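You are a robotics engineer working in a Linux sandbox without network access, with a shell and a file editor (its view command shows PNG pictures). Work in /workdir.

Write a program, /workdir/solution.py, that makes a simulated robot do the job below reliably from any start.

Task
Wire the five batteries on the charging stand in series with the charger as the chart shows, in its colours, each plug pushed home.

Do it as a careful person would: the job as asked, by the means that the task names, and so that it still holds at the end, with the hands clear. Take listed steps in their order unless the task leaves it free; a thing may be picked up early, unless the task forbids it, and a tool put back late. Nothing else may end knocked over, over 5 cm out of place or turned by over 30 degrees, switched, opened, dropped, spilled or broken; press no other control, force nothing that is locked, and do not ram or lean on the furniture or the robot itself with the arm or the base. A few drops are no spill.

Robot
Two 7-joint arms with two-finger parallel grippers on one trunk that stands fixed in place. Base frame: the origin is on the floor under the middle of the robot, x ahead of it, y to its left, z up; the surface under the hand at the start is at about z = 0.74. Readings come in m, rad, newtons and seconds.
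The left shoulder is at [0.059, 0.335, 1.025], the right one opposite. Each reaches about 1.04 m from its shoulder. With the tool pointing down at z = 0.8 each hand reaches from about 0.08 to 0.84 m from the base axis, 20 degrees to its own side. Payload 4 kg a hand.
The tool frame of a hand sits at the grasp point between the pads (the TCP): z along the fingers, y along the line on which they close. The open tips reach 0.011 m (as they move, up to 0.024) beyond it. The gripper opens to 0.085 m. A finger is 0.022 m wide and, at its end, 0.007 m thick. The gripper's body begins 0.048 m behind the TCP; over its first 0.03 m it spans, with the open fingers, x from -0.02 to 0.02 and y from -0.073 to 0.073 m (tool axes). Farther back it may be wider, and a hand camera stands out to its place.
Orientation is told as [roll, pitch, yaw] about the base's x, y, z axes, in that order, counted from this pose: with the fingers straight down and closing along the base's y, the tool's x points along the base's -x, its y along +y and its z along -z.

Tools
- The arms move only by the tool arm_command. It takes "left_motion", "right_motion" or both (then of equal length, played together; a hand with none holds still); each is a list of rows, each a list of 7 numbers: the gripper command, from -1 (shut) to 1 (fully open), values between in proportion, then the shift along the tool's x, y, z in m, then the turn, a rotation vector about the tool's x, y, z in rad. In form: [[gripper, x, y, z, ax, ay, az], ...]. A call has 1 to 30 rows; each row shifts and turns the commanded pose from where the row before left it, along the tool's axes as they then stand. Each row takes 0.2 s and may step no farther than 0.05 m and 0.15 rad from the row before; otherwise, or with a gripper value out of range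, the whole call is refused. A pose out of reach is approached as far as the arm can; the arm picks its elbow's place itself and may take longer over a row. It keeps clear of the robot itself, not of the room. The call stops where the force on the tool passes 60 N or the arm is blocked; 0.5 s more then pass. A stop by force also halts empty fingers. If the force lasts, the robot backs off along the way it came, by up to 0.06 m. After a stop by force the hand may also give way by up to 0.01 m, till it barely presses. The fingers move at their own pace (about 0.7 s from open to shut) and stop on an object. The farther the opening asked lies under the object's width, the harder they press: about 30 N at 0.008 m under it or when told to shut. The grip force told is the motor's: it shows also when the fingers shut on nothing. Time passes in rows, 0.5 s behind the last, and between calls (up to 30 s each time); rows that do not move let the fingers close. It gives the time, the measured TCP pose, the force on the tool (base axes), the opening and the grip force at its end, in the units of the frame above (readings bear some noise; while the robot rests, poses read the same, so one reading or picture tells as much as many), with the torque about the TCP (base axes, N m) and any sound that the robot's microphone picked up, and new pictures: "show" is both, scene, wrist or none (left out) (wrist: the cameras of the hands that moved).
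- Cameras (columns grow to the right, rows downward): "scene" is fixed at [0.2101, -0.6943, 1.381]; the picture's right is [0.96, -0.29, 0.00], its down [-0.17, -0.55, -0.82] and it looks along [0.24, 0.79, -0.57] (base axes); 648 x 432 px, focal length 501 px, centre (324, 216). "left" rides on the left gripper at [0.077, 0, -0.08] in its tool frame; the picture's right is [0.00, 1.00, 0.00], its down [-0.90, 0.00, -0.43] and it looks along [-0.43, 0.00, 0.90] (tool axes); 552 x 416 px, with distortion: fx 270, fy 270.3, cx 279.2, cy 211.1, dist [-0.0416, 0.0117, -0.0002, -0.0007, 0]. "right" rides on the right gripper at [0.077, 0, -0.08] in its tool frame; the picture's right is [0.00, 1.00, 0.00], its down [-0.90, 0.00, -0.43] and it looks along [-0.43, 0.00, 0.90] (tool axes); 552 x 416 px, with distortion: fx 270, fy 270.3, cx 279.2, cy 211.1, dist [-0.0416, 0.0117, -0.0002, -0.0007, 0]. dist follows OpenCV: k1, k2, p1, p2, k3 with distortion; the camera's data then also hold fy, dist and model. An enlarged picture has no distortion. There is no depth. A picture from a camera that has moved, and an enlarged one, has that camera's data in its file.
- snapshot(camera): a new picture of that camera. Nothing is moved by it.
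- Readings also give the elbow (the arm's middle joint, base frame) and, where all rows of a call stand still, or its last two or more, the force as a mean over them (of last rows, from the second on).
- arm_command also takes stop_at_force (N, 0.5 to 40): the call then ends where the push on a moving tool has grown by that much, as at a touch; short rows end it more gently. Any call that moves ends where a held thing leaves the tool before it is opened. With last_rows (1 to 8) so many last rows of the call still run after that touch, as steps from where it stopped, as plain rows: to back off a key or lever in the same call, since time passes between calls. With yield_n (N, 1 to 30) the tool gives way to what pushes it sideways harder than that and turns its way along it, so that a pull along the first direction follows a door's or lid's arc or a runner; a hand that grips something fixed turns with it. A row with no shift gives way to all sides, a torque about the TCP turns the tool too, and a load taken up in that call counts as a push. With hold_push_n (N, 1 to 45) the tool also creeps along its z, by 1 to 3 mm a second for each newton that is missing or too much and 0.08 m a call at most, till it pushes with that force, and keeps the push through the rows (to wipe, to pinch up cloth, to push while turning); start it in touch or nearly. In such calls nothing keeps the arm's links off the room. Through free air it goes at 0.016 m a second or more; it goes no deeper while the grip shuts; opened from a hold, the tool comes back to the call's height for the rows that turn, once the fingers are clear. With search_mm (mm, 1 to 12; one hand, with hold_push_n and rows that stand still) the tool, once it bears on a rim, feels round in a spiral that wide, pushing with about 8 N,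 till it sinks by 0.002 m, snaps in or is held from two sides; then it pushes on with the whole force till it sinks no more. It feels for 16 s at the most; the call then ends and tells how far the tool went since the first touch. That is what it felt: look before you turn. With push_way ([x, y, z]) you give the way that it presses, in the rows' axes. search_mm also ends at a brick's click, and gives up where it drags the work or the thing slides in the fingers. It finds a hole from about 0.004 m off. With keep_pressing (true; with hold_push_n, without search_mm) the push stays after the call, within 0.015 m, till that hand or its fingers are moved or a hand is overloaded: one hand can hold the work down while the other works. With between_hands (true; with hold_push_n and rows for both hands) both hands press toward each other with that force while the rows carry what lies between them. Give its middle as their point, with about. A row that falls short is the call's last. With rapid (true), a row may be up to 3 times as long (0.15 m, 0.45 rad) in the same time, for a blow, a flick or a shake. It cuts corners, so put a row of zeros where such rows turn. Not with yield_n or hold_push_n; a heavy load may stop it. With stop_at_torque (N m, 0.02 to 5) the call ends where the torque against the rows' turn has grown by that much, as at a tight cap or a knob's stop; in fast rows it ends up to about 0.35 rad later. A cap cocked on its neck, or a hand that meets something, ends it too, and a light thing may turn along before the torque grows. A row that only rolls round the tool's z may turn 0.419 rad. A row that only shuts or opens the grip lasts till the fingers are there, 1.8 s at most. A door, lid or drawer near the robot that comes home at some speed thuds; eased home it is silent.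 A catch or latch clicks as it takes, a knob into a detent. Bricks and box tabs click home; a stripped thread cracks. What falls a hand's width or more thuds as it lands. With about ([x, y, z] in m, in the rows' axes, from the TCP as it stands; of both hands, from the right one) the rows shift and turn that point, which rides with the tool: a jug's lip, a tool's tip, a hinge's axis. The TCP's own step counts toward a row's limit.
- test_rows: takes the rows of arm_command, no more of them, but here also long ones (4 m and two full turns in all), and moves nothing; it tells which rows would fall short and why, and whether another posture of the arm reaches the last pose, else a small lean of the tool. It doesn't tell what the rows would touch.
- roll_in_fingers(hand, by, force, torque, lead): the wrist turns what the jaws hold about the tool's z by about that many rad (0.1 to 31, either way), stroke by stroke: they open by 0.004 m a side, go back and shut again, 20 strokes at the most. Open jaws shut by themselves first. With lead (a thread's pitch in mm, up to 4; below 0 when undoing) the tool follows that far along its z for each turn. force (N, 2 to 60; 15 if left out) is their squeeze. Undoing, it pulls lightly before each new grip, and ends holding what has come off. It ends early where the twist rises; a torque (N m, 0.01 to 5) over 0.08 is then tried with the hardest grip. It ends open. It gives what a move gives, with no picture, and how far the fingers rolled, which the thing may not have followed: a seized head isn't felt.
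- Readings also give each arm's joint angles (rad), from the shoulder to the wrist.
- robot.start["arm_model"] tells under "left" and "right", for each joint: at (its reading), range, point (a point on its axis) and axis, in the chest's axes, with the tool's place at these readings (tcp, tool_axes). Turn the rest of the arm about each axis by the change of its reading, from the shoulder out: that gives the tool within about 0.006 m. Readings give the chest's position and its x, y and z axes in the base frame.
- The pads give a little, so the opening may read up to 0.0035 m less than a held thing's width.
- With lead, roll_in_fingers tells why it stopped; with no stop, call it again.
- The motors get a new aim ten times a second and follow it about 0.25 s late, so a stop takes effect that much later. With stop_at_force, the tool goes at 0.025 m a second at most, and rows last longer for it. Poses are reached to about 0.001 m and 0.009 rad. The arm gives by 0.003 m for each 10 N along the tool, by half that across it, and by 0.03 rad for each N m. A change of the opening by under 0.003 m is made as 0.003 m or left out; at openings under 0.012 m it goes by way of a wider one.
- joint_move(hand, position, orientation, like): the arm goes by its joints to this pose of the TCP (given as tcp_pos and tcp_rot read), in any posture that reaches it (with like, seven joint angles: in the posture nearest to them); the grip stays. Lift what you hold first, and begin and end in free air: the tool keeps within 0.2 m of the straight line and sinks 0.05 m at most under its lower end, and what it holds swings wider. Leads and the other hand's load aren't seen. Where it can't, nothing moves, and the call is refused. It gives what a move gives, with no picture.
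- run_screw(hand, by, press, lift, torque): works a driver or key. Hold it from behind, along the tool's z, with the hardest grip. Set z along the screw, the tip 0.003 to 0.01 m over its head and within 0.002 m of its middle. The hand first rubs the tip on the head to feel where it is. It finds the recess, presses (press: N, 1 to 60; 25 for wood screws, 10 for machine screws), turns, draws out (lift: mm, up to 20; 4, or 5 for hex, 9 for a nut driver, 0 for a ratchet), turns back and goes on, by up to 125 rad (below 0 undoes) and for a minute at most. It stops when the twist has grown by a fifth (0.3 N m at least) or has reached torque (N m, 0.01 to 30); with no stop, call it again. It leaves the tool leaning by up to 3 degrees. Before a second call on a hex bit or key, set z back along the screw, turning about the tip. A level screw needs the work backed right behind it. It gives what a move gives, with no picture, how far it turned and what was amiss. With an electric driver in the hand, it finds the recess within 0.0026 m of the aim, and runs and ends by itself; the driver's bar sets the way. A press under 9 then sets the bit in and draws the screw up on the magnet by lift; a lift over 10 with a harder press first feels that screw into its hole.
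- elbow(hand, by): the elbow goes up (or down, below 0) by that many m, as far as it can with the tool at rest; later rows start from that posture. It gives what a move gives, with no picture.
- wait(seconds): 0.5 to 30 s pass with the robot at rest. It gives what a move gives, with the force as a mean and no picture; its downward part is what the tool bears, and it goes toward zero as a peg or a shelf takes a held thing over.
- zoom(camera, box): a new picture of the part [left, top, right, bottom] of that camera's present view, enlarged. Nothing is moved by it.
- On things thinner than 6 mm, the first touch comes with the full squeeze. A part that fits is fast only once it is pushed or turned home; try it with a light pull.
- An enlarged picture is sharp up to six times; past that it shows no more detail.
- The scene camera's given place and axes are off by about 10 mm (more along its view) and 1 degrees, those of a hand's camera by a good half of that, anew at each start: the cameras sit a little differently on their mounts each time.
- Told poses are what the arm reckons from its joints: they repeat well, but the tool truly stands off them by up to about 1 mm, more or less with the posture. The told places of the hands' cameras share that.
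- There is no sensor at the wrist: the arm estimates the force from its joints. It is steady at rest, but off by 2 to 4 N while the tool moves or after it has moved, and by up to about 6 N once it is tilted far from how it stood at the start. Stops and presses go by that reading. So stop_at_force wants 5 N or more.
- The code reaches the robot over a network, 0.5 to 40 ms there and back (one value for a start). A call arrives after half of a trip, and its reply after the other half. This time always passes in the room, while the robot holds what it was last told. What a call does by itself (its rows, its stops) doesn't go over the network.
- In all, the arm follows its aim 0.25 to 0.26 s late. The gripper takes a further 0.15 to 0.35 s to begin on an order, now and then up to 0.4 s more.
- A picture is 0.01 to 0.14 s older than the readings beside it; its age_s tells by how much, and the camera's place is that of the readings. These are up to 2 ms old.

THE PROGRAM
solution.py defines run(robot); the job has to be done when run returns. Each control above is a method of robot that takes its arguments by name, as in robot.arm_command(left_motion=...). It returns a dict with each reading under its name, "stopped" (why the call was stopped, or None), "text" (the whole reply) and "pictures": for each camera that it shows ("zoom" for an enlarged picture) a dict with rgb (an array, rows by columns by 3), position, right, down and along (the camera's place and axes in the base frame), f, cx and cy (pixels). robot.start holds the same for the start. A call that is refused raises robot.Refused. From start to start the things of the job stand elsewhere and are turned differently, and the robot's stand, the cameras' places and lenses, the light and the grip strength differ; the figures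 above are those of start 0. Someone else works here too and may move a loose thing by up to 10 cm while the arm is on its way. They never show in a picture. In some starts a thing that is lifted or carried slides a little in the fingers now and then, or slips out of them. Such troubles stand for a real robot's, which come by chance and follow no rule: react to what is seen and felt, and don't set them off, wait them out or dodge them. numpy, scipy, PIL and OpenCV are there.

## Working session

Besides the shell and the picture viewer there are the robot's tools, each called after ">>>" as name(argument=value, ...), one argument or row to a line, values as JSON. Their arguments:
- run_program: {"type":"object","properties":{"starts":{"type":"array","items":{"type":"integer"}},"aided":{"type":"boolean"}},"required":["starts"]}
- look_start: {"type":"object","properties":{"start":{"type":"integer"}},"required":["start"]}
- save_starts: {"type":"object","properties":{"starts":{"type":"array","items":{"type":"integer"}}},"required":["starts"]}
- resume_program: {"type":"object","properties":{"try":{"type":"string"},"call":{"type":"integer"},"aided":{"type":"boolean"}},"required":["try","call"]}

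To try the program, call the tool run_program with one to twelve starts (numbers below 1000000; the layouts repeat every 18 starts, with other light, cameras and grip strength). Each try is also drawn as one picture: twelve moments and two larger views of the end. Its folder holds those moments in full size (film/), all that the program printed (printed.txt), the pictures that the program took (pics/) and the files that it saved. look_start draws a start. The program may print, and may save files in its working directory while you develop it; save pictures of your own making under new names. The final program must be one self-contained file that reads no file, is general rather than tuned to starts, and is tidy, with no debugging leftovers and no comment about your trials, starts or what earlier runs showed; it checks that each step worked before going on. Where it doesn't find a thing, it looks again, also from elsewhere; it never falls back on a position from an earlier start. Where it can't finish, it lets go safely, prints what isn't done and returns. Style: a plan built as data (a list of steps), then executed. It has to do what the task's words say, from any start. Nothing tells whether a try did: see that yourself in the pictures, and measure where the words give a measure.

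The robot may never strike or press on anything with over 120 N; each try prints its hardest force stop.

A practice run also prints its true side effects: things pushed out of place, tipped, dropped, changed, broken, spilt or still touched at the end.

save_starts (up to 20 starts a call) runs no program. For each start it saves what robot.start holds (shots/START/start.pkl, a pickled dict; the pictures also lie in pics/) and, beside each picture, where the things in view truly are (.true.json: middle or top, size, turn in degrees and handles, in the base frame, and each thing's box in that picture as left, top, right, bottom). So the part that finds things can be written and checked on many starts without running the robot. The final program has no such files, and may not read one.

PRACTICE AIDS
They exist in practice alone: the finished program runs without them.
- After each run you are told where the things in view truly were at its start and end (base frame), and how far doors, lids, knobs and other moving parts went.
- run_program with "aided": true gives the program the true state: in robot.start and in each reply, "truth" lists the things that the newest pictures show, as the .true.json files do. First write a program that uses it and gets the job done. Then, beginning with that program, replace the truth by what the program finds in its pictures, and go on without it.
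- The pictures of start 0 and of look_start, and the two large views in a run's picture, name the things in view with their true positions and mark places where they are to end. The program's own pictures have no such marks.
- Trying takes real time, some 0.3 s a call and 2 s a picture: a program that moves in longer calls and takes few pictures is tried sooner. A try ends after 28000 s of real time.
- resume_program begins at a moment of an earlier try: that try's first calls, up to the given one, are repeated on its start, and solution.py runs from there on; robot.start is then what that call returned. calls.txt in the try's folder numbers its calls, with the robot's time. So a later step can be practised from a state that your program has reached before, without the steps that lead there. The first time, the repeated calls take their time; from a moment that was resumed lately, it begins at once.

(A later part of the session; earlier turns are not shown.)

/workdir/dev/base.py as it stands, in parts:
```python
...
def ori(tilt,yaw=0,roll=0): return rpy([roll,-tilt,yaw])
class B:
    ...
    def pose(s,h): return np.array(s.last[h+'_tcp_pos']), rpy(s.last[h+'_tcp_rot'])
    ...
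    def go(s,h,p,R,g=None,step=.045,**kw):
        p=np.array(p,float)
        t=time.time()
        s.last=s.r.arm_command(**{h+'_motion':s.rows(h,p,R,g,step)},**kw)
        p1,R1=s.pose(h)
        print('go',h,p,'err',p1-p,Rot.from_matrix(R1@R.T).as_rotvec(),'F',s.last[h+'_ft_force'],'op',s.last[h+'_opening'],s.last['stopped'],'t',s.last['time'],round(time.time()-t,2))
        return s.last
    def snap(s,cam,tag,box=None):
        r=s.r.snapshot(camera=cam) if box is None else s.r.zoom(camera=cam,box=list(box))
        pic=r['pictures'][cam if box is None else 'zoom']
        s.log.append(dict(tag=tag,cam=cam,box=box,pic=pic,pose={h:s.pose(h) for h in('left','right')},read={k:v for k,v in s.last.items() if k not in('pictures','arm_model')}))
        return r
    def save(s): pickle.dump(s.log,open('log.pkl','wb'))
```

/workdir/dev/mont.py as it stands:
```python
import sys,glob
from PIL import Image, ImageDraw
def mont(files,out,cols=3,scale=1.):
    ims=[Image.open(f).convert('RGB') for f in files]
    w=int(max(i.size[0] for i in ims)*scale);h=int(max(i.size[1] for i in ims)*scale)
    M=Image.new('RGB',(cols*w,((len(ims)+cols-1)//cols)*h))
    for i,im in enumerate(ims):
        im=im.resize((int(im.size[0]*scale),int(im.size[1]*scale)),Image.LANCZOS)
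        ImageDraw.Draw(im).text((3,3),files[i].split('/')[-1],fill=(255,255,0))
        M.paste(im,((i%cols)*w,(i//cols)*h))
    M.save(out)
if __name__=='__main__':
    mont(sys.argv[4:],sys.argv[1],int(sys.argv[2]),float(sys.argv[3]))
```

View /workdir/pics/m.png

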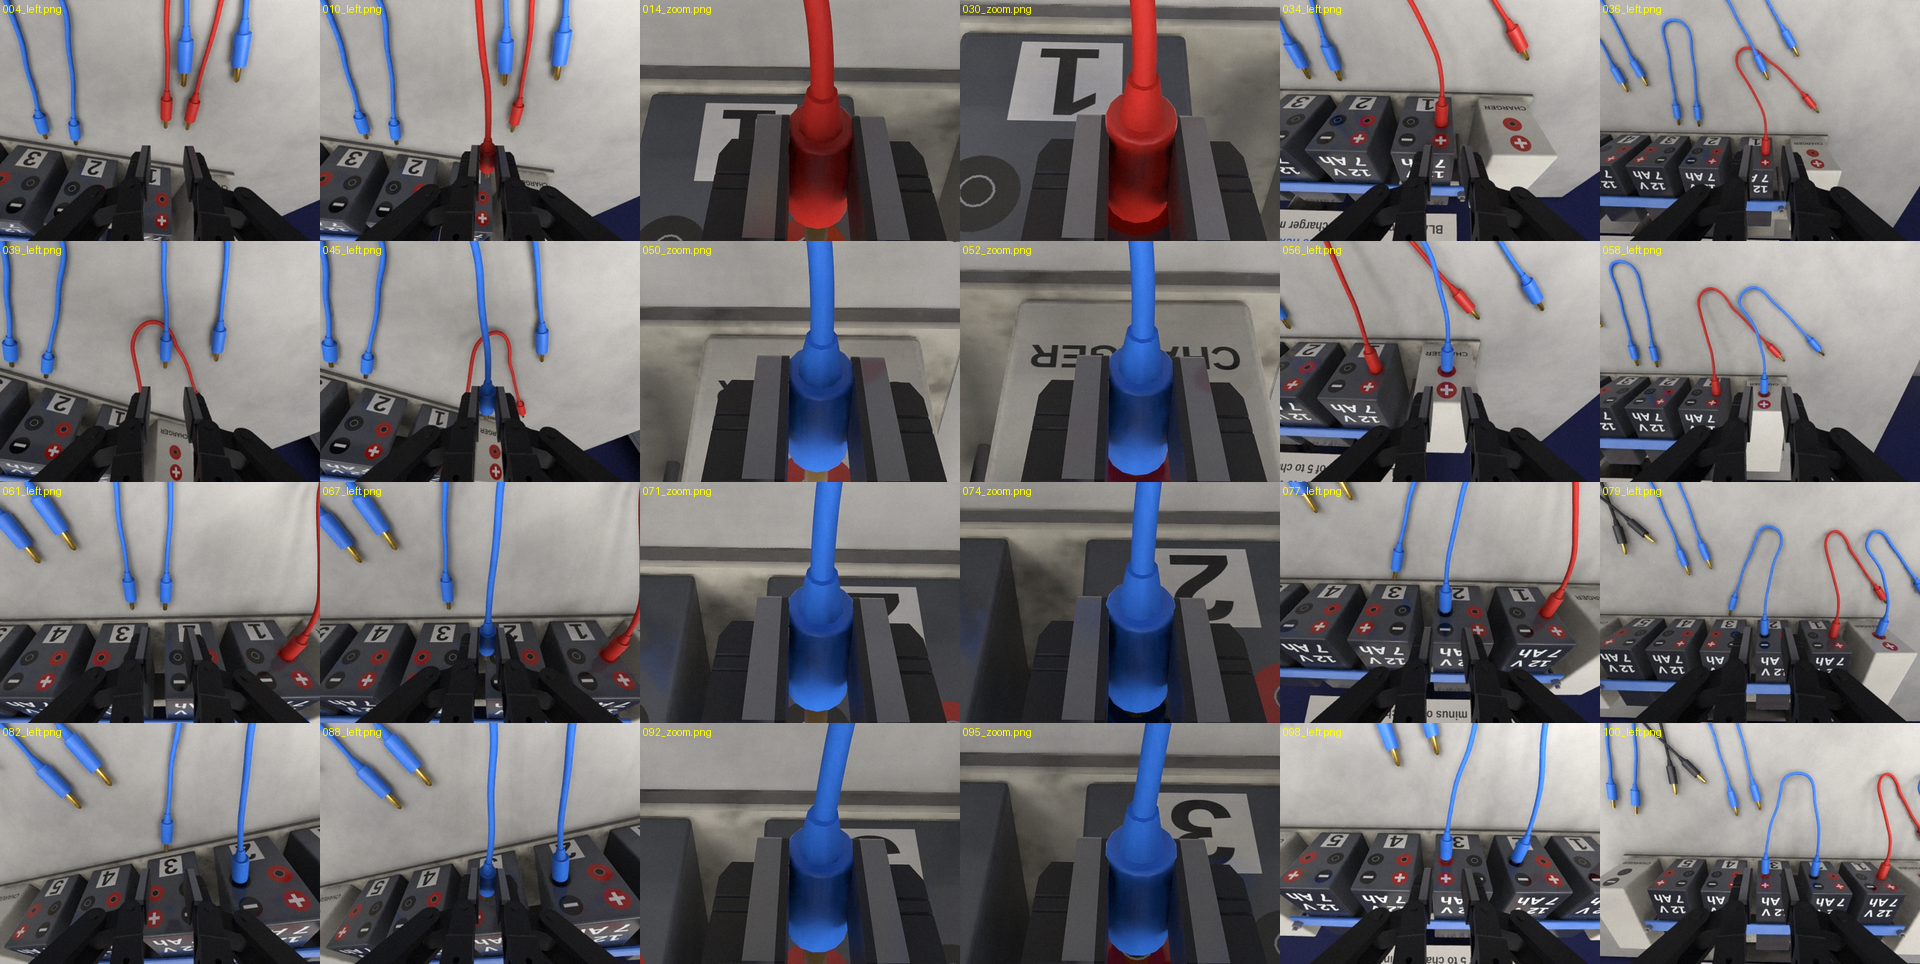

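```bash
cd /workdir; cat > dev/e6.py <<'EOF'
T=.3
def tcp_for(front,yaw,tilt=T,back=.017):
    u=np.array([np.cos(yaw),np.sin(yaw),0]); R=ori(tilt,yaw)
    return np.array(front)-back*u-R[:,2]*(.0203/np.cos(tilt)),R
def plugs(robot,near=None):
    r=robot.snapshot(camera='scene')
    out=[t for t in r['truth'] if 'plug' in t['name']]
    if near is not None: print('   TRUE',[(t['centre'],t['yaw']+90,t['tilt']) for t in out if np.linalg.norm(np.array(t['centre'][:2])-near[:2])<.09])
    return out
def rel(b,h,d,n=1,g=None,**kw):
    p,R=b.pose(h)
    if g is not None: b.grip[h]=g
    b.last=r=b.r.arm_command(**{h+'_motion':[[b.grip[h],*map(float,R.T@d/n),0,0,0]]*n},**kw)
    print('rel',d,r[h+'_tcp_pos'],r[h+'_tcp_rot'],'F',r[h+'_ft_force'],r[h+'_opening'],r[h+'_grasp_force'],r['stopped'],[l for l in r['text'].split('\n') if 'joint' not in l and 'left_' not in l and 'right_' not in l and 'chest' not in l])
def grab(b,robot,h,near):
    P=min([t for t in plugs(robot) if t['centre'][2]<.78],key=lambda t:np.linalg.norm(np.array(t['centre'][:2])-near))
    yaw=np.radians((P['yaw']+180)%180-90); u=np.array([np.cos(yaw),np.sin(yaw),0])
    p,R=tcp_for(np.array(P['centre'])+.010*u,yaw)
    b.go(h,p+[0,0,.07],R,g=-.35)
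    b.go(h,p,R,step=.02); rel(b,h,np.zeros(3),3,-1)
    return p,R
def run(robot):
    b=B(robot); h='left'; X=np.array([1.,0,0])
    b.go('right',[.42,-.4,1.1],ori(0))
    p,R=grab(b,robot,h,[.488,.056])
    for z in (.06,.12,.2,.3):
        b.go(h,p+[0,0,z],R,step=.02); plugs(robot,p); robot.zoom(camera='scene',box=[180,100,450,280])
    sock=np.array([.5418,.0221,.8007]); p,R=tcp_for(sock,0)
    b.go(h,p+[-.04,0,.25],R,step=.02)
    b.go(h,p+[-.028,0,.02],R,step=.02); b.go(h,p+[-.023,0,0],R);  plugs(robot,p);robot.zoom(camera='scene',box=[180,100,450,280])
    for i in range(12):
        rel(b,h,X*(.015 if i==0 else .002))
        if i>3: plugs(robot,p)
    rel(b,h,-X*.004); rel(b,h,0*X,3,-.5); plugs(robot,p)
    b.go(h,tcp_for(sock,0,back=.044)[0],R); rel(b,h,0*X,3,-.77);b.snap(h,'z',[210,200,350,330])
    for i in range(8): rel(b,h,X*.002)
    plugs(robot,p);b.snap(h,'z',[210,200,350,330])
    rel(b,h,-X*.012); rel(b,h,0*X,3,-.5); b.go(h,p,R); rel(b,h,0*X,3,-1)
    for i in range(10): rel(b,h,-X*.002)
    plugs(robot,p)
    b.save()
EOF
cat dev/base.py dev/e6.py > solution.py
```

```text
(no output)
```

>>> run_program(
  starts=[0],
  aided=true,
)

```text
start 0: the program ran to its end; ended at 53 s after 73 calls; force stops 0; side effects: cs lead blue b is still touched; picture: runs/007_start0/film.png
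truly, at the start (base frame, m): red lead middle [0.326, 0.207, 0.743]; red plug middle [0.42, 0.239, 0.747], turned -81.0 degrees; red plug middle [0.424, 0.21, 0.747], turned -77.0 degrees; blue lead middle [0.262, 0.2, 0.745]; blue plug middle [0.344, 0.258, 0.747], turned -66.0 degrees; blue plug middle [0.362, 0.211, 0.747], turned -73.0 degrees; blue lead middle [0.392, 0.082, 0.743]; blue plug middle [0.491, 0.098, 0.747], turned -93.0 degrees; blue plug middle [0.488, 0.056, 0.747], turned -93.0 degrees; blue lead middle [0.319, -0.042, 0.743]; blue plug middle [0.408, 0.003, 0.747], turned -74.0 degrees; blue plug middle [0.419, -0.038, 0.747], turned -78.0 degrees; blue lead middle [0.318, -0.215, 0.743]; blue plug middle [0.418, -0.22, 0.747], turned -105.0 degrees; blue plug middle [0.407, -0.26, 0.747], turned -105.0 degrees; black lead middle [0.29, -0.159, 0.746]
truly, at the end (base frame, m): red lead middle [0.326, 0.207, 0.743]; red plug middle [0.42, 0.239, 0.747], turned -81.0 degrees; red plug middle [0.424, 0.21, 0.747], turned -77.0 degrees; blue lead middle [0.262, 0.2, 0.745]; blue plug middle [0.344, 0.258, 0.747], turned -66.0 degrees; blue plug middle [0.362, 0.211, 0.747], turned -73.0 degrees; blue lead middle [0.405, 0.035, 0.762]; blue plug middle [0.462, 0.128, 0.747], turned -45.0 degrees; blue plug middle [0.51, 0.023, 0.803], turned -90.0 degrees; blue lead middle [0.319, -0.042, 0.743]; blue plug middle [0.408, 0.003, 0.747], turned -74.0 degrees; blue plug middle [0.419, -0.038, 0.747], turned -78.0 degrees; blue lead middle [0.318, -0.215, 0.743]; blue plug middle [0.418, -0.22, 0.747], turned -105.0 degrees; blue plug middle [0.407, -0.26, 0.747], turned -105.0 degrees; black lead middle [0.29, -0.159, 0.746]
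.9, 1.5] 0.0137 18.7 None ['time: 35.2']
rel [0.002 0.    0.   ] [0.5009, 0.0221, 0.8215] [-0.004, -0.309, -0.002] F [-10.8, -1.4, 2.2] 0.0137 18.3 None ['time: 36.1']
rel [0.002 0.    0.   ] [0.5025, 0.022, 0.8216] [-0.002, -0.307, -0.003] F [-12.5, -1.3, 3.5] 0.0137 18.9 None ['time: 36.8']
rel [0.002 0.    0.   ] [0.5042, 0.0219, 0.8214] [-0.004, -0.307, -0.005] F [-10.7, -0.9, 1.8] 0.0137 19.7 None ['time: 37.5']
rel [0.002 0.    0.   ] [0.5065, 0.0217, 0.821] [0.002, -0.313, -0.003] F [-10.4, -1.8, 0.1] 0.014 16.9 None ['time: 38.9']
rel [0.002 0.    0.   ] [0.5085, 0.0216, 0.8209] [0.002, -0.311, -0.003] F [-11.8, -0.9, 0.9] 0.014 16.9 None ['time: 39.6']
   TRUE [([0.53, 0.022, 0.801], 0.0, 91)]
rel [-0.012 -0.    -0.   ] [0.5081, 0.0227, 0.8219] [-0.005, -0.324, -0.002] F [7.8, -4.2, -1.1] 0.014 17.1 None ['time: 40.5']
rel [0. 0. 0.] [0.5081, 0.0226, 0.8217] [-0.005, -0.326, -0.002] F [1.3, -0.1, -1.2] 0.0209 0.2 None ['time: 42.4']
go left [0.5185 0.0221 0.821 ] err [-0.0038  0.0004 -0.0004] [0.0048 0.003  0.0065] F [0.2, 0.1, -0.9] op 0.0209 None t 43.3 0.72
rel [0. 0. 0.] [0.5146, 0.0218, 0.8206] [0.004, -0.297, 0.002] F [-0.1, -2.2, -0.8] 0.014 29.6 None ['time: 45.0']
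rel [-0.002 -0.    -0.   ] [0.5145, 0.0218, 0.8205] [0.002, -0.298, 0.001] F [3.6, -3.0, -0.7] 0.014 29.4 None ['time: 45.8']
rel [-0.002 -0.    -0.   ] [0.5145, 0.0219, 0.8204] [0.0, -0.302, 0.002] F [7.1, -4.4, -0.9] 0.014 30.1 None ['time: 46.5']
rel [-0.002 -0.    -0.   ] [0.5135, 0.022, 0.8205] [0.0, -0.304, 0.003] F [9.2, -4.5, -0.7] 0.014 30.0 None ['time: 47.3']
rel [-0.002 -0.    -0.   ] [0.5116, 0.022, 0.8207] [0.0, -0.302, 0.002] F [9.3, -4.5, -0.5] 0.014 29.2 None ['time: 48.0']
rel [-0.002 -0.    -0.   ] [0.5059, 0.022, 0.8209] [0.002, -0.299, 0.002] F [3.4, -2.2, -0.5] 0.014 30.2 None ['time: 48.8']
rel [-0.002 -0.    -0.   ] [0.5045, 0.0219, 0.8206] [0.002, -0.299, 0.002] F [3.9, -2.2, -0.4] 0.014 29.6 None ['time: 49.5']
rel [-0.002 -0.    -0.   ] [0.5006, 0.022, 0.8208] [0.004, -0.297, 0.0] F [0.9, -1.8, 0.1] 0.014 29.7 None ['time: 50.2', 'heard: pop']
rel [-0.002 -0.    -0.   ] [0.4984, 0.0228, 0.8204] [0.005, -0.295, 0.003] F [0.7, -0.2, 0.2] 0.014 29.9 None ['time: 51.1']
rel [-0.002 -0.    -0.   ] [0.4972, 0.0222, 0.8209] [0.005, -0.297, 0.005] F [0.9, 0.3, -0.3] 0.014 30.3 None ['time: 51.9']
rel [-0.002 -0.    -0.   ] [0.495, 0.0226, 0.8211] [0.004, -0.297, 0.005] F [0.6, 0.3, -0.6] 0.014 29.3 None ['time: 52.6']
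   TRUE [([0.51, 0.023, 0.803], 0.0, 89)]
```

```bash
cd /workdir; cut -c1-200 runs/007_start0/printed.txt | grep -v '^go' | head -42; python3 dev/mont.py pics/m.png 4 .7 $(ls runs/007_start0/pics/*zoom.png)
```

```text
rel [0. 0. 0.] [0.4746, 0.0578, 0.767] [-0.005, -0.297, -0.051] F [1.3, -1.0, -0.8] 0.014 29.4 None ['time: 7.7']
   TRUE [([0.491, 0.101, 0.747], -2.0, 90), ([0.488, 0.056, 0.807], -3.0, 91), ([0.408, 0.003, 0.747], 16.0, 90)]
   TRUE [([0.491, 0.104, 0.747], 6.0, 90), ([0.489, 0.055, 0.867], -3.0, 91), ([0.408, 0.003, 0.747], 16.0, 90)]
   TRUE [([0.488, 0.056, 0.948], -3.0, 91), ([0.408, 0.003, 0.747], 16.0, 90)]
   TRUE [([0.42, 0.056, 0.768], 153.0, 8), ([0.489, 0.056, 1.047], -3.0, 90), ([0.408, 0.003, 0.747], 16.0, 90)]
   TRUE [([0.509, 0.022, 0.802], 0.0, 90)]
rel [0.015 0.    0.   ] [0.5077, 0.0217, 0.8211] [0.001, -0.295, 0.0] F [-2.9, -0.8, 0.4] 0.014 30.0 None ['time: 19.3']
rel [0.002 0.    0.   ] [0.5096, 0.0216, 0.821] [0.001, -0.293, 0.0] F [-4.7, -0.6, 1.0] 0.014 29.9 None ['time: 20.1']
rel [0.002 0.    0.   ] [0.5098, 0.0215, 0.821] [0.002, -0.291, 0.0] F [-6.8, -0.1, 1.8] 0.014 29.5 None ['time: 20.8']
rel [0.002 0.    0.   ] [0.5105, 0.0216, 0.8214] [0.002, -0.29, 0.0] F [-9.9, 0.0, 2.6] 0.014 29.6 None ['time: 21.6']
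rel [0.002 0.    0.   ] [0.511, 0.0215, 0.8214] [0.003, -0.286, 0.0] F [-12.1, 1.0, 3.3] 0.014 29.6 None ['time: 22.3']
   TRUE [([0.524, 0.022, 0.801], 0.0, 91)]
rel [0.002 0.    0.   ] [0.5115, 0.0217, 0.8212] [0.005, -0.285, -0.002] F [-14.5, 1.8, 3.8] 0.014 30.0 None ['time: 23.1']
   TRUE [([0.525, 0.022, 0.801], 0.0, 91)]
rel [0.002 0.    0.   ] [0.5121, 0.0217, 0.8211] [0.007, -0.281, -0.003] F [-17.2, 2.0, 4.8] 0.014 30.1 None ['time: 23.9']
   TRUE [([0.525, 0.022, 0.801], 0.0, 91)]
rel [0.002 0.    0.   ] [0.5125, 0.0216, 0.8209] [0.007, -0.279, -0.004] F [-18.7, 2.4, 5.5] 0.014 30.1 None ['time: 24.7']
   TRUE [([0.525, 0.022, 0.801], 0.0, 92)]
rel [0.002 0.    0.   ] [0.5141, 0.0216, 0.8207] [0.007, -0.276, -0.004] F [-20.1, 2.2, 3.6] 0.014 29.3 None ['time: 25.5']
   TRUE [([0.526, 0.022, 0.801], 0.0, 92)]
rel [0.002 0.    0.   ] [0.5192, 0.0215, 0.8202] [0.005, -0.279, -0.004] F [-14.2, 0.6, 2.9] 0.014 30.2 None ['time: 26.3', 'heard: snap']
   TRUE [([0.53, 0.022, 0.801], 0.0, 91)]
rel [0.002 0.    0.   ] [0.5192, 0.0214, 0.8202] [0.007, -0.279, -0.004] F [-17.5, 1.7, 4.2] 0.014 30.3 None ['time: 27.1']
   TRUE [([0.53, 0.022, 0.801], 0.0, 91)]
rel [0.002 0.    0.   ] [0.5194, 0.0214, 0.8202] [0.009, -0.275, -0.003] F [-20.8, 3.1, 5.4] 0.014 30.2 None ['time: 27.9']
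   TRUE [([0.53, 0.022, 0.802], 0.0, 91)]
rel [-0.004 -0.    -0.   ] [0.5193, 0.0214, 0.8201] [0.006, -0.281, -0.002] F [-14.0, 1.1, 3.3] 0.014 30.0 None ['time: 28.6']
rel [0. 0. 0.] [0.5193, 0.0214, 0.8203] [0.005, -0.279, -0.002] F [0.0, -0.4, -0.1] 0.0216 0.1 None ['time: 30.6']
   TRUE [([0.53, 0.022, 0.802], 0.0, 91)]
rel [0. 0. 0.] [0.5, 0.0228, 0.8219] [-0.005, -0.316, -0.003] F [1.2, -2.9, -0.9] 0.0137 18.4 None ['time: 33.0']
rel [0.002 0.    0.   ] [0.5, 0.0227, 0.822] [-0.003, -0.314, -0.004] F [-2.5, -1.9, 0.2] 0.0137 18.6 None ['time: 33.8']
rel [0.002 0.    0.   ] [0.5001, 0.0227, 0.8219] [-0.002, -0.311, -0.003] F [-5.8, -1.9, 1.0] 0.0137 18.2 None ['time: 34.5']
rel [0.002 0.    0.   ] [0.5002, 0.0224, 0.8217] [0.0, -0.307, -0.005] F [-8.9, -0.9, 1.5] 0.0137 18.7 None ['time: 35.2']
rel [0.002 0.    0.   ] [0.5009, 0.0221, 0.8215] [-0.004, -0.309, -0.002] F [-10.8, -1.4, 2.2] 0.0137 18.3 None ['time: 36.1']
rel [0.002 0.    0.   ] [0.5025, 0.022, 0.8216] [-0.002, -0.307, -0.003] F [-12.5, -1.3, 3.5] 0.0137 18.9 None ['time: 36.8']
rel [0.002 0.    0.   ] [0.5042, 0.0219, 0.8214] [-0.004, -0.307, -0.005] F [-10.7, -0.9, 1.8] 0.0137 19.7 None ['time: 37.5']
rel [0.002 0.    0.   ] [0.5065, 0.0217, 0.821] [0.002, -0.313, -0.003] F [-10.4, -1.8, 0.1] 0.014 16.9 None ['time: 38.9']
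rel [0.002 0.    0.   ] [0.5085, 0.0216, 0.8209] [0.002, -0.311, -0.003] F [-11.8, -0.9, 0.9] 0.014 16.9 None ['time: 39.6']
   TRUE [([0.53, 0.022, 0.801], 0.0, 91)]
rel [-0.012 -0.    -0.   ] [0.5081, 0.0227, 0.8219] [-0.005, -0.324, -0.002] F [7.8, -4.2, -1.1] 0.014 17.1 None ['time: 40.5']
rel [0. 0. 0.] [0.5081, 0.0226, 0.8217] [-0.005, -0.326, -0.002] F [1.3, -0.1, -1.2] 0.0209 0.2 None ['time: 42.4']
rel [0. 0. 0.] [0.5146, 0.0218, 0.8206] [0.004, -0.297, 0.002] F [-0.1, -2.2, -0.8] 0.014 29.6 None ['time: 45.0']
```

View /workdir/pics/m.png

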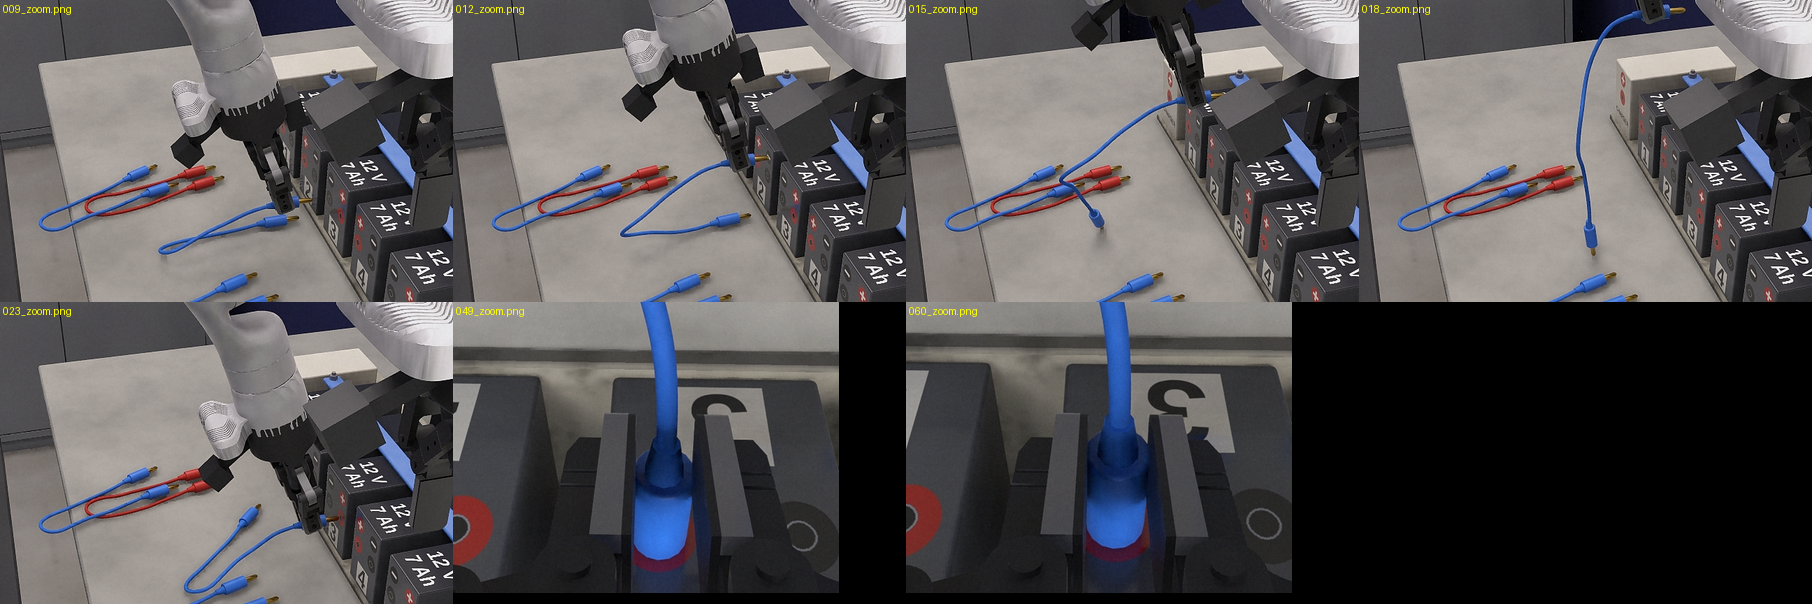

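```bash
cd /workdir; mkdir -p src
cat > src/10_head.py <<'EOF'
"""Wire five batteries in series with the charger, in the colours of the chart.

The hand cameras are calibrated on the signs of the stand, which also give the polarity of
every socket. The leads are found in several views from above, a plan of steps is built from
them, and each step is carried out and checked.
"""
import itertools
import re
from dataclasses import dataclass, field

import cv2
import numpy as np
from scipy import ndimage
from scipy.optimize import least_squares
from scipy.spatial.transform import Rotation

HANDS = ("left", "right")
SIDE = {"left": 1.0, "right": -1.0}
COLOURS = ("red", "blue", "black")
UP = np.array([0.0, 0.0, 1.0])
TOOL_DOWN = np.diag([-1.0, 1.0, -1.0])

# The robot (m, rad).
CAMERA_AT = np.array([0.077, 0.0, -0.08])
CAMERA_ALONG = np.array([-0.43, 0.0, 0.90])
FULL_OPENING = 0.085
TIP_REACH = 0.0243
FINGER_HALF_WIDTH = 0.011

# The stand (m). Sockets are listed from left to right, from the middle of the row.
TABLE_Z = 0.74
SOCKET_HEIGHT = 0.061
STAND_HEIGHT = 0.106
SOCKET_Y = np.array([0.2805] + [0.088 * (2 - k) + s for k in range(5) for s in (0.018, -0.018)] + [-0.2805])
SIGN_RISE = np.array([0.029] + [0.0274] * 10 + [0.029])

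# A lead (m).
BARREL_LENGTH, BARREL_RADIUS = 0.028, 0.007
PIN_LENGTH, PIN_RADIUS = 0.018, 0.0029
BOOT_LENGTH = 0.010
CABLE_LENGTH, CABLE_RADIUS = 0.27, 0.0022


class Trouble(Exception):
    """A step did not work out."""


def unit(v):
    return v / np.maximum(np.linalg.norm(v, axis=-1, keepdims=True), 1e-9)


def ramp(x, low, high):
    return np.clip((x - low) / (high - low), 0.0, 1.0)


def wrap(angle):
    return (angle + np.pi) % (2 * np.pi) - np.pi


def turn(rotvec):
    return Rotation.from_rotvec(rotvec).as_matrix()


def angle_between(a, b):
    return Rotation.from_matrix(a.T @ b).magnitude()


def heading(yaw, pitch=0.0):
    """The unit vector with this yaw that rises by this pitch."""
    yaw, pitch = np.broadcast_arrays(yaw, pitch)
    return np.stack([np.cos(yaw) * np.cos(pitch), np.sin(yaw) * np.cos(pitch), np.sin(pitch)], -1)


def tool_axes(tilt, yaw, roll=0.0):
    """Axes of a tool whose fingers point down and, by tilt, toward the heading yaw."""
    return Rotation.from_euler("xyz", [roll, -tilt, yaw]).as_matrix() @ TOOL_DOWN


def looking_at(target, distance, axes):
    """The tool pose with these axes whose camera has the target in the middle of its picture."""
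    return target - axes @ (distance * CAMERA_ALONG + CAMERA_AT), axes


EOF
cat > src/20_rig.py <<'EOF'
# ---------------------------------------------------------------- the arms

class Rig:
    """Moves the arms by absolute poses (position, axes) and keeps what was last read and heard."""

    def __init__(self, robot):
        self.robot = robot
        self.reading = robot.start
        self.aim = {hand: self.pose(hand) for hand in HANDS}
        self.width = {hand: FULL_OPENING for hand in HANDS}
        self.mount_error = {hand: np.zeros(6) for hand in HANDS}
        self.heard = ""

    def pose(self, hand):
        axes = Rotation.from_euler("xyz", self.reading[hand + "_tcp_rot"]).as_matrix() @ TOOL_DOWN
        return np.array(self.reading[hand + "_tcp_pos"]), axes

    def opening(self, hand):
        return self.reading[hand + "_opening"]

    def force(self, hand):
        return np.array(self.reading[hand + "_ft_force"])

    def rows(self, hand, poses, step=0.048, swing=0.145):
        """Rows that lead on straight lines from the present aim through the poses."""
        grip = float(np.clip(2 * self.width[hand] / FULL_OPENING - 1, -1, 1))
        rows, (here, axes) = [], self.aim[hand]
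        for there, new_axes in poses:
            spin = Rotation.from_matrix(axes.T @ new_axes).as_rotvec()
            count = int(np.ceil(max(np.linalg.norm(there - here) / step, np.linalg.norm(spin) / swing, 1)))
            for k in range(count):
                shift = (axes @ turn(spin * k / count)).T @ (there - here) / count
                rows.append([grip, *shift.tolist(), *(spin / count).tolist()])
            here, axes = there, new_axes
        return rows

    def move(self, hand, *poses, width=None, step=0.048, still=0, pressing=False, **options):
        """Go through the poses, then rest for `still` rows. Tells whether the call ran to its end."""
        if width is not None:
            self.width[hand] = width
        poses = poses or (self.aim[hand],)
        rows = self.rows(hand, poses, step)
        rows += [[rows[0][0], 0, 0, 0, 0, 0, 0]] * still
        self.heard = ""
        for first in range(0, len(rows), 30):
            self.reading = self.robot.arm_command(**{hand + "_motion": rows[first:first + 30]}, **options)
            self.heard += " ".join(re.findall(r"heard: .*", self.reading["text"]))
            if self.reading["stopped"]:
                self.aim[hand] = self.pose(hand)
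                return False
        self.aim[hand] = poses[-1]
        if not pressing:
            self.correct_aim(hand)
        return True

    def correct_aim(self, hand):
        """Keep the reckoned aim near the measured pose; a pose that fell short replaces it."""
        (aim, aim_axes), (at, axes) = self.aim[hand], self.pose(hand)
        share = 0.3 if self.is_at(hand, self.aim[hand], 0.0025, 0.02) else 1.0
        spin = Rotation.from_matrix(aim_axes.T @ axes).as_rotvec()
        self.aim[hand] = aim + share * (at - aim), aim_axes @ turn(share * spin)

    def is_at(self, hand, pose, distance=0.003, angle=0.03):
        at, axes = self.pose(hand)
        return np.linalg.norm(at - pose[0]) < distance and angle_between(axes, pose[1]) < angle

    def picture(self, hand, box=None):
        if box is None:
            return self.robot.snapshot(camera=hand)["pictures"][hand]
        return self.robot.zoom(camera=hand, box=[int(round(b)) for b in box])["pictures"]["zoom"]

    def view(self, hand, box=None):
        return View(self.picture(hand, box), hand, self.mount_error[hand], self.pose(hand), self.opening(hand))

    def park(self, hand):
        """Raise the hand and put it out of the other one's way."""
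        at, axes = self.aim[hand]
        rest = np.array([0.36, SIDE[hand] * 0.50, 1.08]), tool_axes(0.0, SIDE[hand] * 0.6)
        if not self.is_at(hand, rest, 0.03, 0.3):
            self.move(hand, (np.array([at[0], at[1], max(at[2], TABLE_Z + 0.21)]), axes), rest, width=FULL_OPENING)


# ---------------------------------------------------------------- pictures

class View:
    """A hand camera's picture without distortion, with the place it was taken from."""

    def __init__(self, picture, hand, mount_error, tool, opening):
        self.hand, self.tool, self.opening = hand, tool, opening
        self.f = picture["f"]
        self.lens = np.array([[self.f, 0, picture["cx"] - 0.5],
                              [0, picture.get("fy", self.f), picture["cy"] - 0.5], [0, 0, 1]])
        self.rgb = np.ascontiguousarray(picture["rgb"])
        if picture.get("dist") is not None:
            self.rgb = cv2.undistort(self.rgb, self.lens, np.array(picture["dist"], float))
        self.told = np.array(picture["position"]), np.array([picture[k] for k in ("right", "down", "along")]).T
        self.place(mount_error)

    def place(self, mount_error):
        position, axes = self.told
        self.position, self.axes = position + axes @ mount_error[:3], axes @ turn(mount_error[3:])
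        self.matrix = self.axes @ self.lens.T

    def project(self, points):
        q = (points - self.position) @ self.matrix
        return q[..., :2] / np.maximum(q[..., 2:], 1e-3)

    def rays(self, pixels):
        pixels = np.asarray(pixels, float)
        return unit(np.concatenate([pixels, np.ones_like(pixels[..., :1])], -1) @ np.linalg.inv(self.matrix))

    def on_level(self, pixels, z):
        rays = self.rays(pixels)
        return self.position + rays * ((z - self.position[2]) / np.minimum(rays[..., 2:], -1e-3))

    def shows(self, point, border=0):
        u, v = self.project(point)
        return border < u < self.rgb.shape[1] - border and border < v < self.rgb.shape[0] - border

    def sample(self, image, points):
        """The image's values where the points (at least a 2-D array of them) appear; 0 outside."""
        pixels = self.project(points).astype(np.float32)
        flat = pixels.reshape(-1, pixels.shape[-2], 2)
        parts = [cv2.remap(image, flat[k:k + 30000], None, cv2.INTER_LINEAR) for k in range(0, len(flat), 30000)]
        return np.concatenate(parts).reshape(pixels.shape[:-1] + image.shape[2:])


EOF
cat > src/30_stand.py <<'EOF'
# ---------------------------------------------------------------- the stand

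@dataclass
class Stand:
    """The row of sockets: its middle, the heading into the sockets, and which of them are plus."""
    middle: np.ndarray
    yaw: float
    plus: list = None

    @property
    def axes(self):
        return turn([0.0, 0.0, self.yaw])

    @property
    def inward(self):
        return heading(self.yaw)

    @property
    def table(self):
        return self.middle[2] - SOCKET_HEIGHT

    def at(self, inward, left, height):
        """A point given from the table's top under the middle of the row."""
        return self.middle + self.axes @ np.array([inward, left, height - SOCKET_HEIGHT])

    def local(self, points):
        return (points - self.middle) @ self.axes + SOCKET_HEIGHT * UP

    def socket(self, index):
        return self.at(0.0, SOCKET_Y[index], SOCKET_HEIGHT)

    def sign(self, index):
        return self.socket(index) + SIGN_RISE[index] * UP


MARK_GRAIN = 0.00025


def mark_template(kind):
    """The look of a plus sign, a minus sign or the bright rim of a socket's hole."""
    across, down = np.meshgrid(*[np.arange(-32, 33) * MARK_GRAIN] * 2)
    if kind == "rim":
        shape = (abs(np.hypot(across, down) - 0.0038) < 0.0004)[10:-10, 10:-10]
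    else:
        shape = (abs(across) < 0.006) & (abs(down) < 0.0015)
        shape = shape | shape.T if kind == "plus" else shape[4:-4]
    return cv2.GaussianBlur(shape.astype(np.float32), (0, 0), 1.5)


def find_mark(view, stand, point, kind, reach):
    """Where a mark near this point of the socket face is seen, and how well it matches."""
    if not view.shows(point, 12):
        return point, 0.0
    template, margin = mark_template(kind), int(reach / MARK_GRAIN)
    down, across = [(np.arange(n + 2 * margin) - n // 2 - margin) * MARK_GRAIN for n in template.shape]
    left = stand.axes[:, 1]
    patch = view.sample(view.rgb, point + across[None, :, None] * left + down[:, None, None] * UP)
    match = cv2.matchTemplate(patch[..., 1].astype(np.float32), template, cv2.TM_CCOEFF_NORMED)
    row, column = np.unravel_index(match.argmax(), match.shape)
    if not (0 < row < 2 * margin and 0 < column < 2 * margin):
        return point, 0.0

    def peak(a, b, c):
        return (a - c) / min(2 * (a - 2 * b + c), -1e-9)

    rise = row - margin + peak(*match[row - 1:row + 2, column])
    side = column - margin + peak(*match[row, column - 1:column + 2])
    return point + MARK_GRAIN * (side * left + rise * UP), float(match[row, column])


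def spot_stand(view):
    """The stand's rough place and polarity from its red sockets and the red signs over them, or None."""
    rgb = cv2.GaussianBlur(view.rgb.astype(np.float32), (0, 0), 0.7)
    rgb = rgb / np.median(rgb[:150].reshape(-1, 3), axis=0)
    red = (rgb[..., 0] - rgb[..., 1]) / (rgb[..., 0] + rgb[..., 1] + 0.1) > 0.13
    _, _, stats, centres = cv2.connectedComponentsWithStats(red.astype(np.uint8))
    centres = centres[(stats[:, 4] >= 10) & (stats[:, 2:4].max(1) < 36)]
    level = TABLE_Z + SOCKET_HEIGHT
    low, high = view.on_level(centres, level), view.on_level(centres, level + SIGN_RISE[1])
    columns = low[np.linalg.norm(low[:, None, :2] - high[None, :, :2], axis=2).min(1, initial=1.0) < 0.012]
    guesses = []
    for first, second in itertools.permutations(columns, 2):
        span = np.linalg.norm(first - second)
        yaw = np.arctan2(second[0] - first[0], first[1] - second[1])
        for i, j in itertools.combinations(range(12), 2):
            if span > 0.2 and abs(yaw) < 0.6 and abs(span / (SOCKET_Y[i] - SOCKET_Y[j]) - 1) < 0.06:
                guess = Stand((first + second) / 2, yaw)
                guess.middle = guess.at(0.0, -(SOCKET_Y[i] + SOCKET_Y[j]) / 2, SOCKET_HEIGHT)
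                gaps = np.array([np.linalg.norm(columns - guess.socket(k), axis=1).min() for k in range(12)])
                guess.plus = [bool(gap < 0.012) for gap in gaps]
                if guess.plus[0] and sum(guess.plus) == 6 and all(guess.plus[k] != guess.plus[k + 1] for k in range(1, 11, 2)):
                    guesses.append((gaps[guess.plus].sum(), guess))
    return min(guesses, key=lambda g: g[0])[1] if guesses else None


def fit_stand(stand, views):
    """Fit the stand's pose and both cameras' mounts to the signs seen in the views."""
    state = np.r_[np.zeros(12), stand.middle, stand.yaw]
    first_guess, slack = state.copy(), np.r_[([0.02] * 3 + [0.03] * 3) * 2, 1.0, 1.0, 0.001, 1.0]

    def apply(state):
        for view in views:
            view.place(state[6 * HANDS.index(view.hand):][:6])
        return Stand(state[12:15].copy(), state[15], stand.plus)

    def misfit(state):
        fitted = apply(state)
        return np.concatenate([view.project(fitted.sign(k)) - pixel for view, k, pixel in seen]
                              + [(state - first_guess) / slack])

    for reach in (0.016, 0.008, 0.004):
        fitted, seen = apply(state), []
        for view, k in itertools.product(views, range(12)):
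            point, match = find_mark(view, fitted, fitted.sign(k), "plus" if stand.plus[k] else "minus", reach)
            if match > 0.8:
                seen.append((view, k, view.project(point)))
        result = least_squares(misfit, state, loss="soft_l1", f_scale=0.4, x_scale=0.002)
        state = result.x
    enough = all(sum(view.hand == hand for view, _, _ in seen) >= 18 for hand in HANDS)
    if not enough or len({k for _, k, _ in seen}) < 12 or np.median(abs(result.fun)) > 0.8:
        raise Trouble("the signs on the stand do not fit its shape")
    return apply(state), dict(zip(HANDS, state[:12].reshape(2, 6)))


def find_stand(rig):
    """Find the stand, read its polarity and calibrate the hand cameras on it."""
    rig.park("right")
    for x, y, z, tilt in [(0.41, 0.02, 1.00, 0.40), (0.50, 0.0, 1.00, 0.40), (0.40, 0.10, 1.06, 0.25),
                          (0.42, -0.08, 1.04, 0.35), (0.36, 0.0, 0.98, 0.30)]:
        rig.move("left", (np.array([x, y, z]), tool_axes(tilt, 0.0)), width=FULL_OPENING, still=2)
        views = [rig.view("left")]
        stand = spot_stand(views[0])
        if stand:
            break
    else:
        raise Trouble("the charging stand was not found")
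    for hand in HANDS:
        for left, tilt, yaw, spin in [(0.0, 0.55, 0.0, 0.0), (0.12, 0.45, -0.4, 0.0), (0.15, 0.15, 0.0, 0.0),
                                      (0.15, 0.40, 0.0, -0.7), (0.15, 0.45, 0.6, 0.0)]:
            axes = tool_axes(tilt, stand.yaw + SIDE[hand] * yaw) @ turn([0.0, 0.0, SIDE[hand] * spin])
            rig.move(hand, looking_at(stand.at(0.0, SIDE[hand] * left, 0.085), 0.26, axes), width=FULL_OPENING, still=3)
            views.append(rig.view(hand))
        if hand == "left":
            rig.park(hand)
    stand, rig.mount_error = fit_stand(stand, views)
    return stand


EOF
cat > dev/log.py <<'EOF'
# ---- dev logging
import pickle, time
np.set_printoptions(precision=4,suppress=True,linewidth=170)
LOG=[]; TAG=['']
_view=Rig.view
def view(self,hand,box=None):
    pic=self.picture(hand,box)
    v=View(pic,hand,self.mount_error[hand],self.pose(hand),self.opening(hand))
    v.n=len(LOG)
    LOG.append(dict(tag=TAG[0],args=(pic,hand,self.mount_error[hand].copy(),self.pose(hand),self.opening(hand)),box=box,time=self.reading['time']))
    return v
Rig.view=view
EOF
cat > dev/t1.py <<'EOF'
def run(robot):
    rig=Rig(robot); t0=time.time(); ex={}
    try:
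        stand=find_stand(rig); ex['stand']=(stand.middle,stand.yaw,stand.plus)
        print(stand,rig.mount_error,len(LOG),rig.reading['time'],time.time()-t0)
        for hand in ('right','left'):
            TAG[0]='survey'
            for a,l,t in [(-.14,.06,-.2),(-.26,.19,-.1),(-.14,.32,-.2)]:
                axes=tool_axes(t,stand.yaw); pose=stand.at(a,SIDE[hand]*l,.34)-axes@CAMERA_AT,axes
                rig.move(hand,pose,width=.02,still=2); rig.view(hand); print(rig.is_at(hand,pose),end=' ')
            if hand=='right': rig.park(hand)
        poses=[(np.array([.35,.33,.85]),tool_axes(.3,0)),(np.array([.35,.33,.77]),tool_axes(.3,0)),(np.array([.5,.33,.77]),tool_axes(.3,-1.5)),(np.array([.5,.2,.85]),tool_axes(.3,0))]
        t=time.time(); r=robot.test_rows(left_motion=rig.rows('left',poses,1,3)); print({k:v for k,v in r.items() if k!='pictures'},time.time()-t)
        r=robot.test_rows(left_motion=rig.rows('left',poses[-1:],1,3)); print(r['text'])
    finally:
        pickle.dump((LOG,ex),open('log.pkl','wb'))
EOF
cat > dev/build.sh <<'EOF'
#!/bin/bash
cd /workdir; cat src/*.py > dev/lib.py
if [ -n "$1" ]; then cat dev/lib.py dev/log.py dev/$1.py > solution.py; else cp dev/lib.py solution.py; fi
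python3 -m py_compile solution.py
EOF
chmod +x dev/build.sh; dev/build.sh t1
```

```text
(no output)
```

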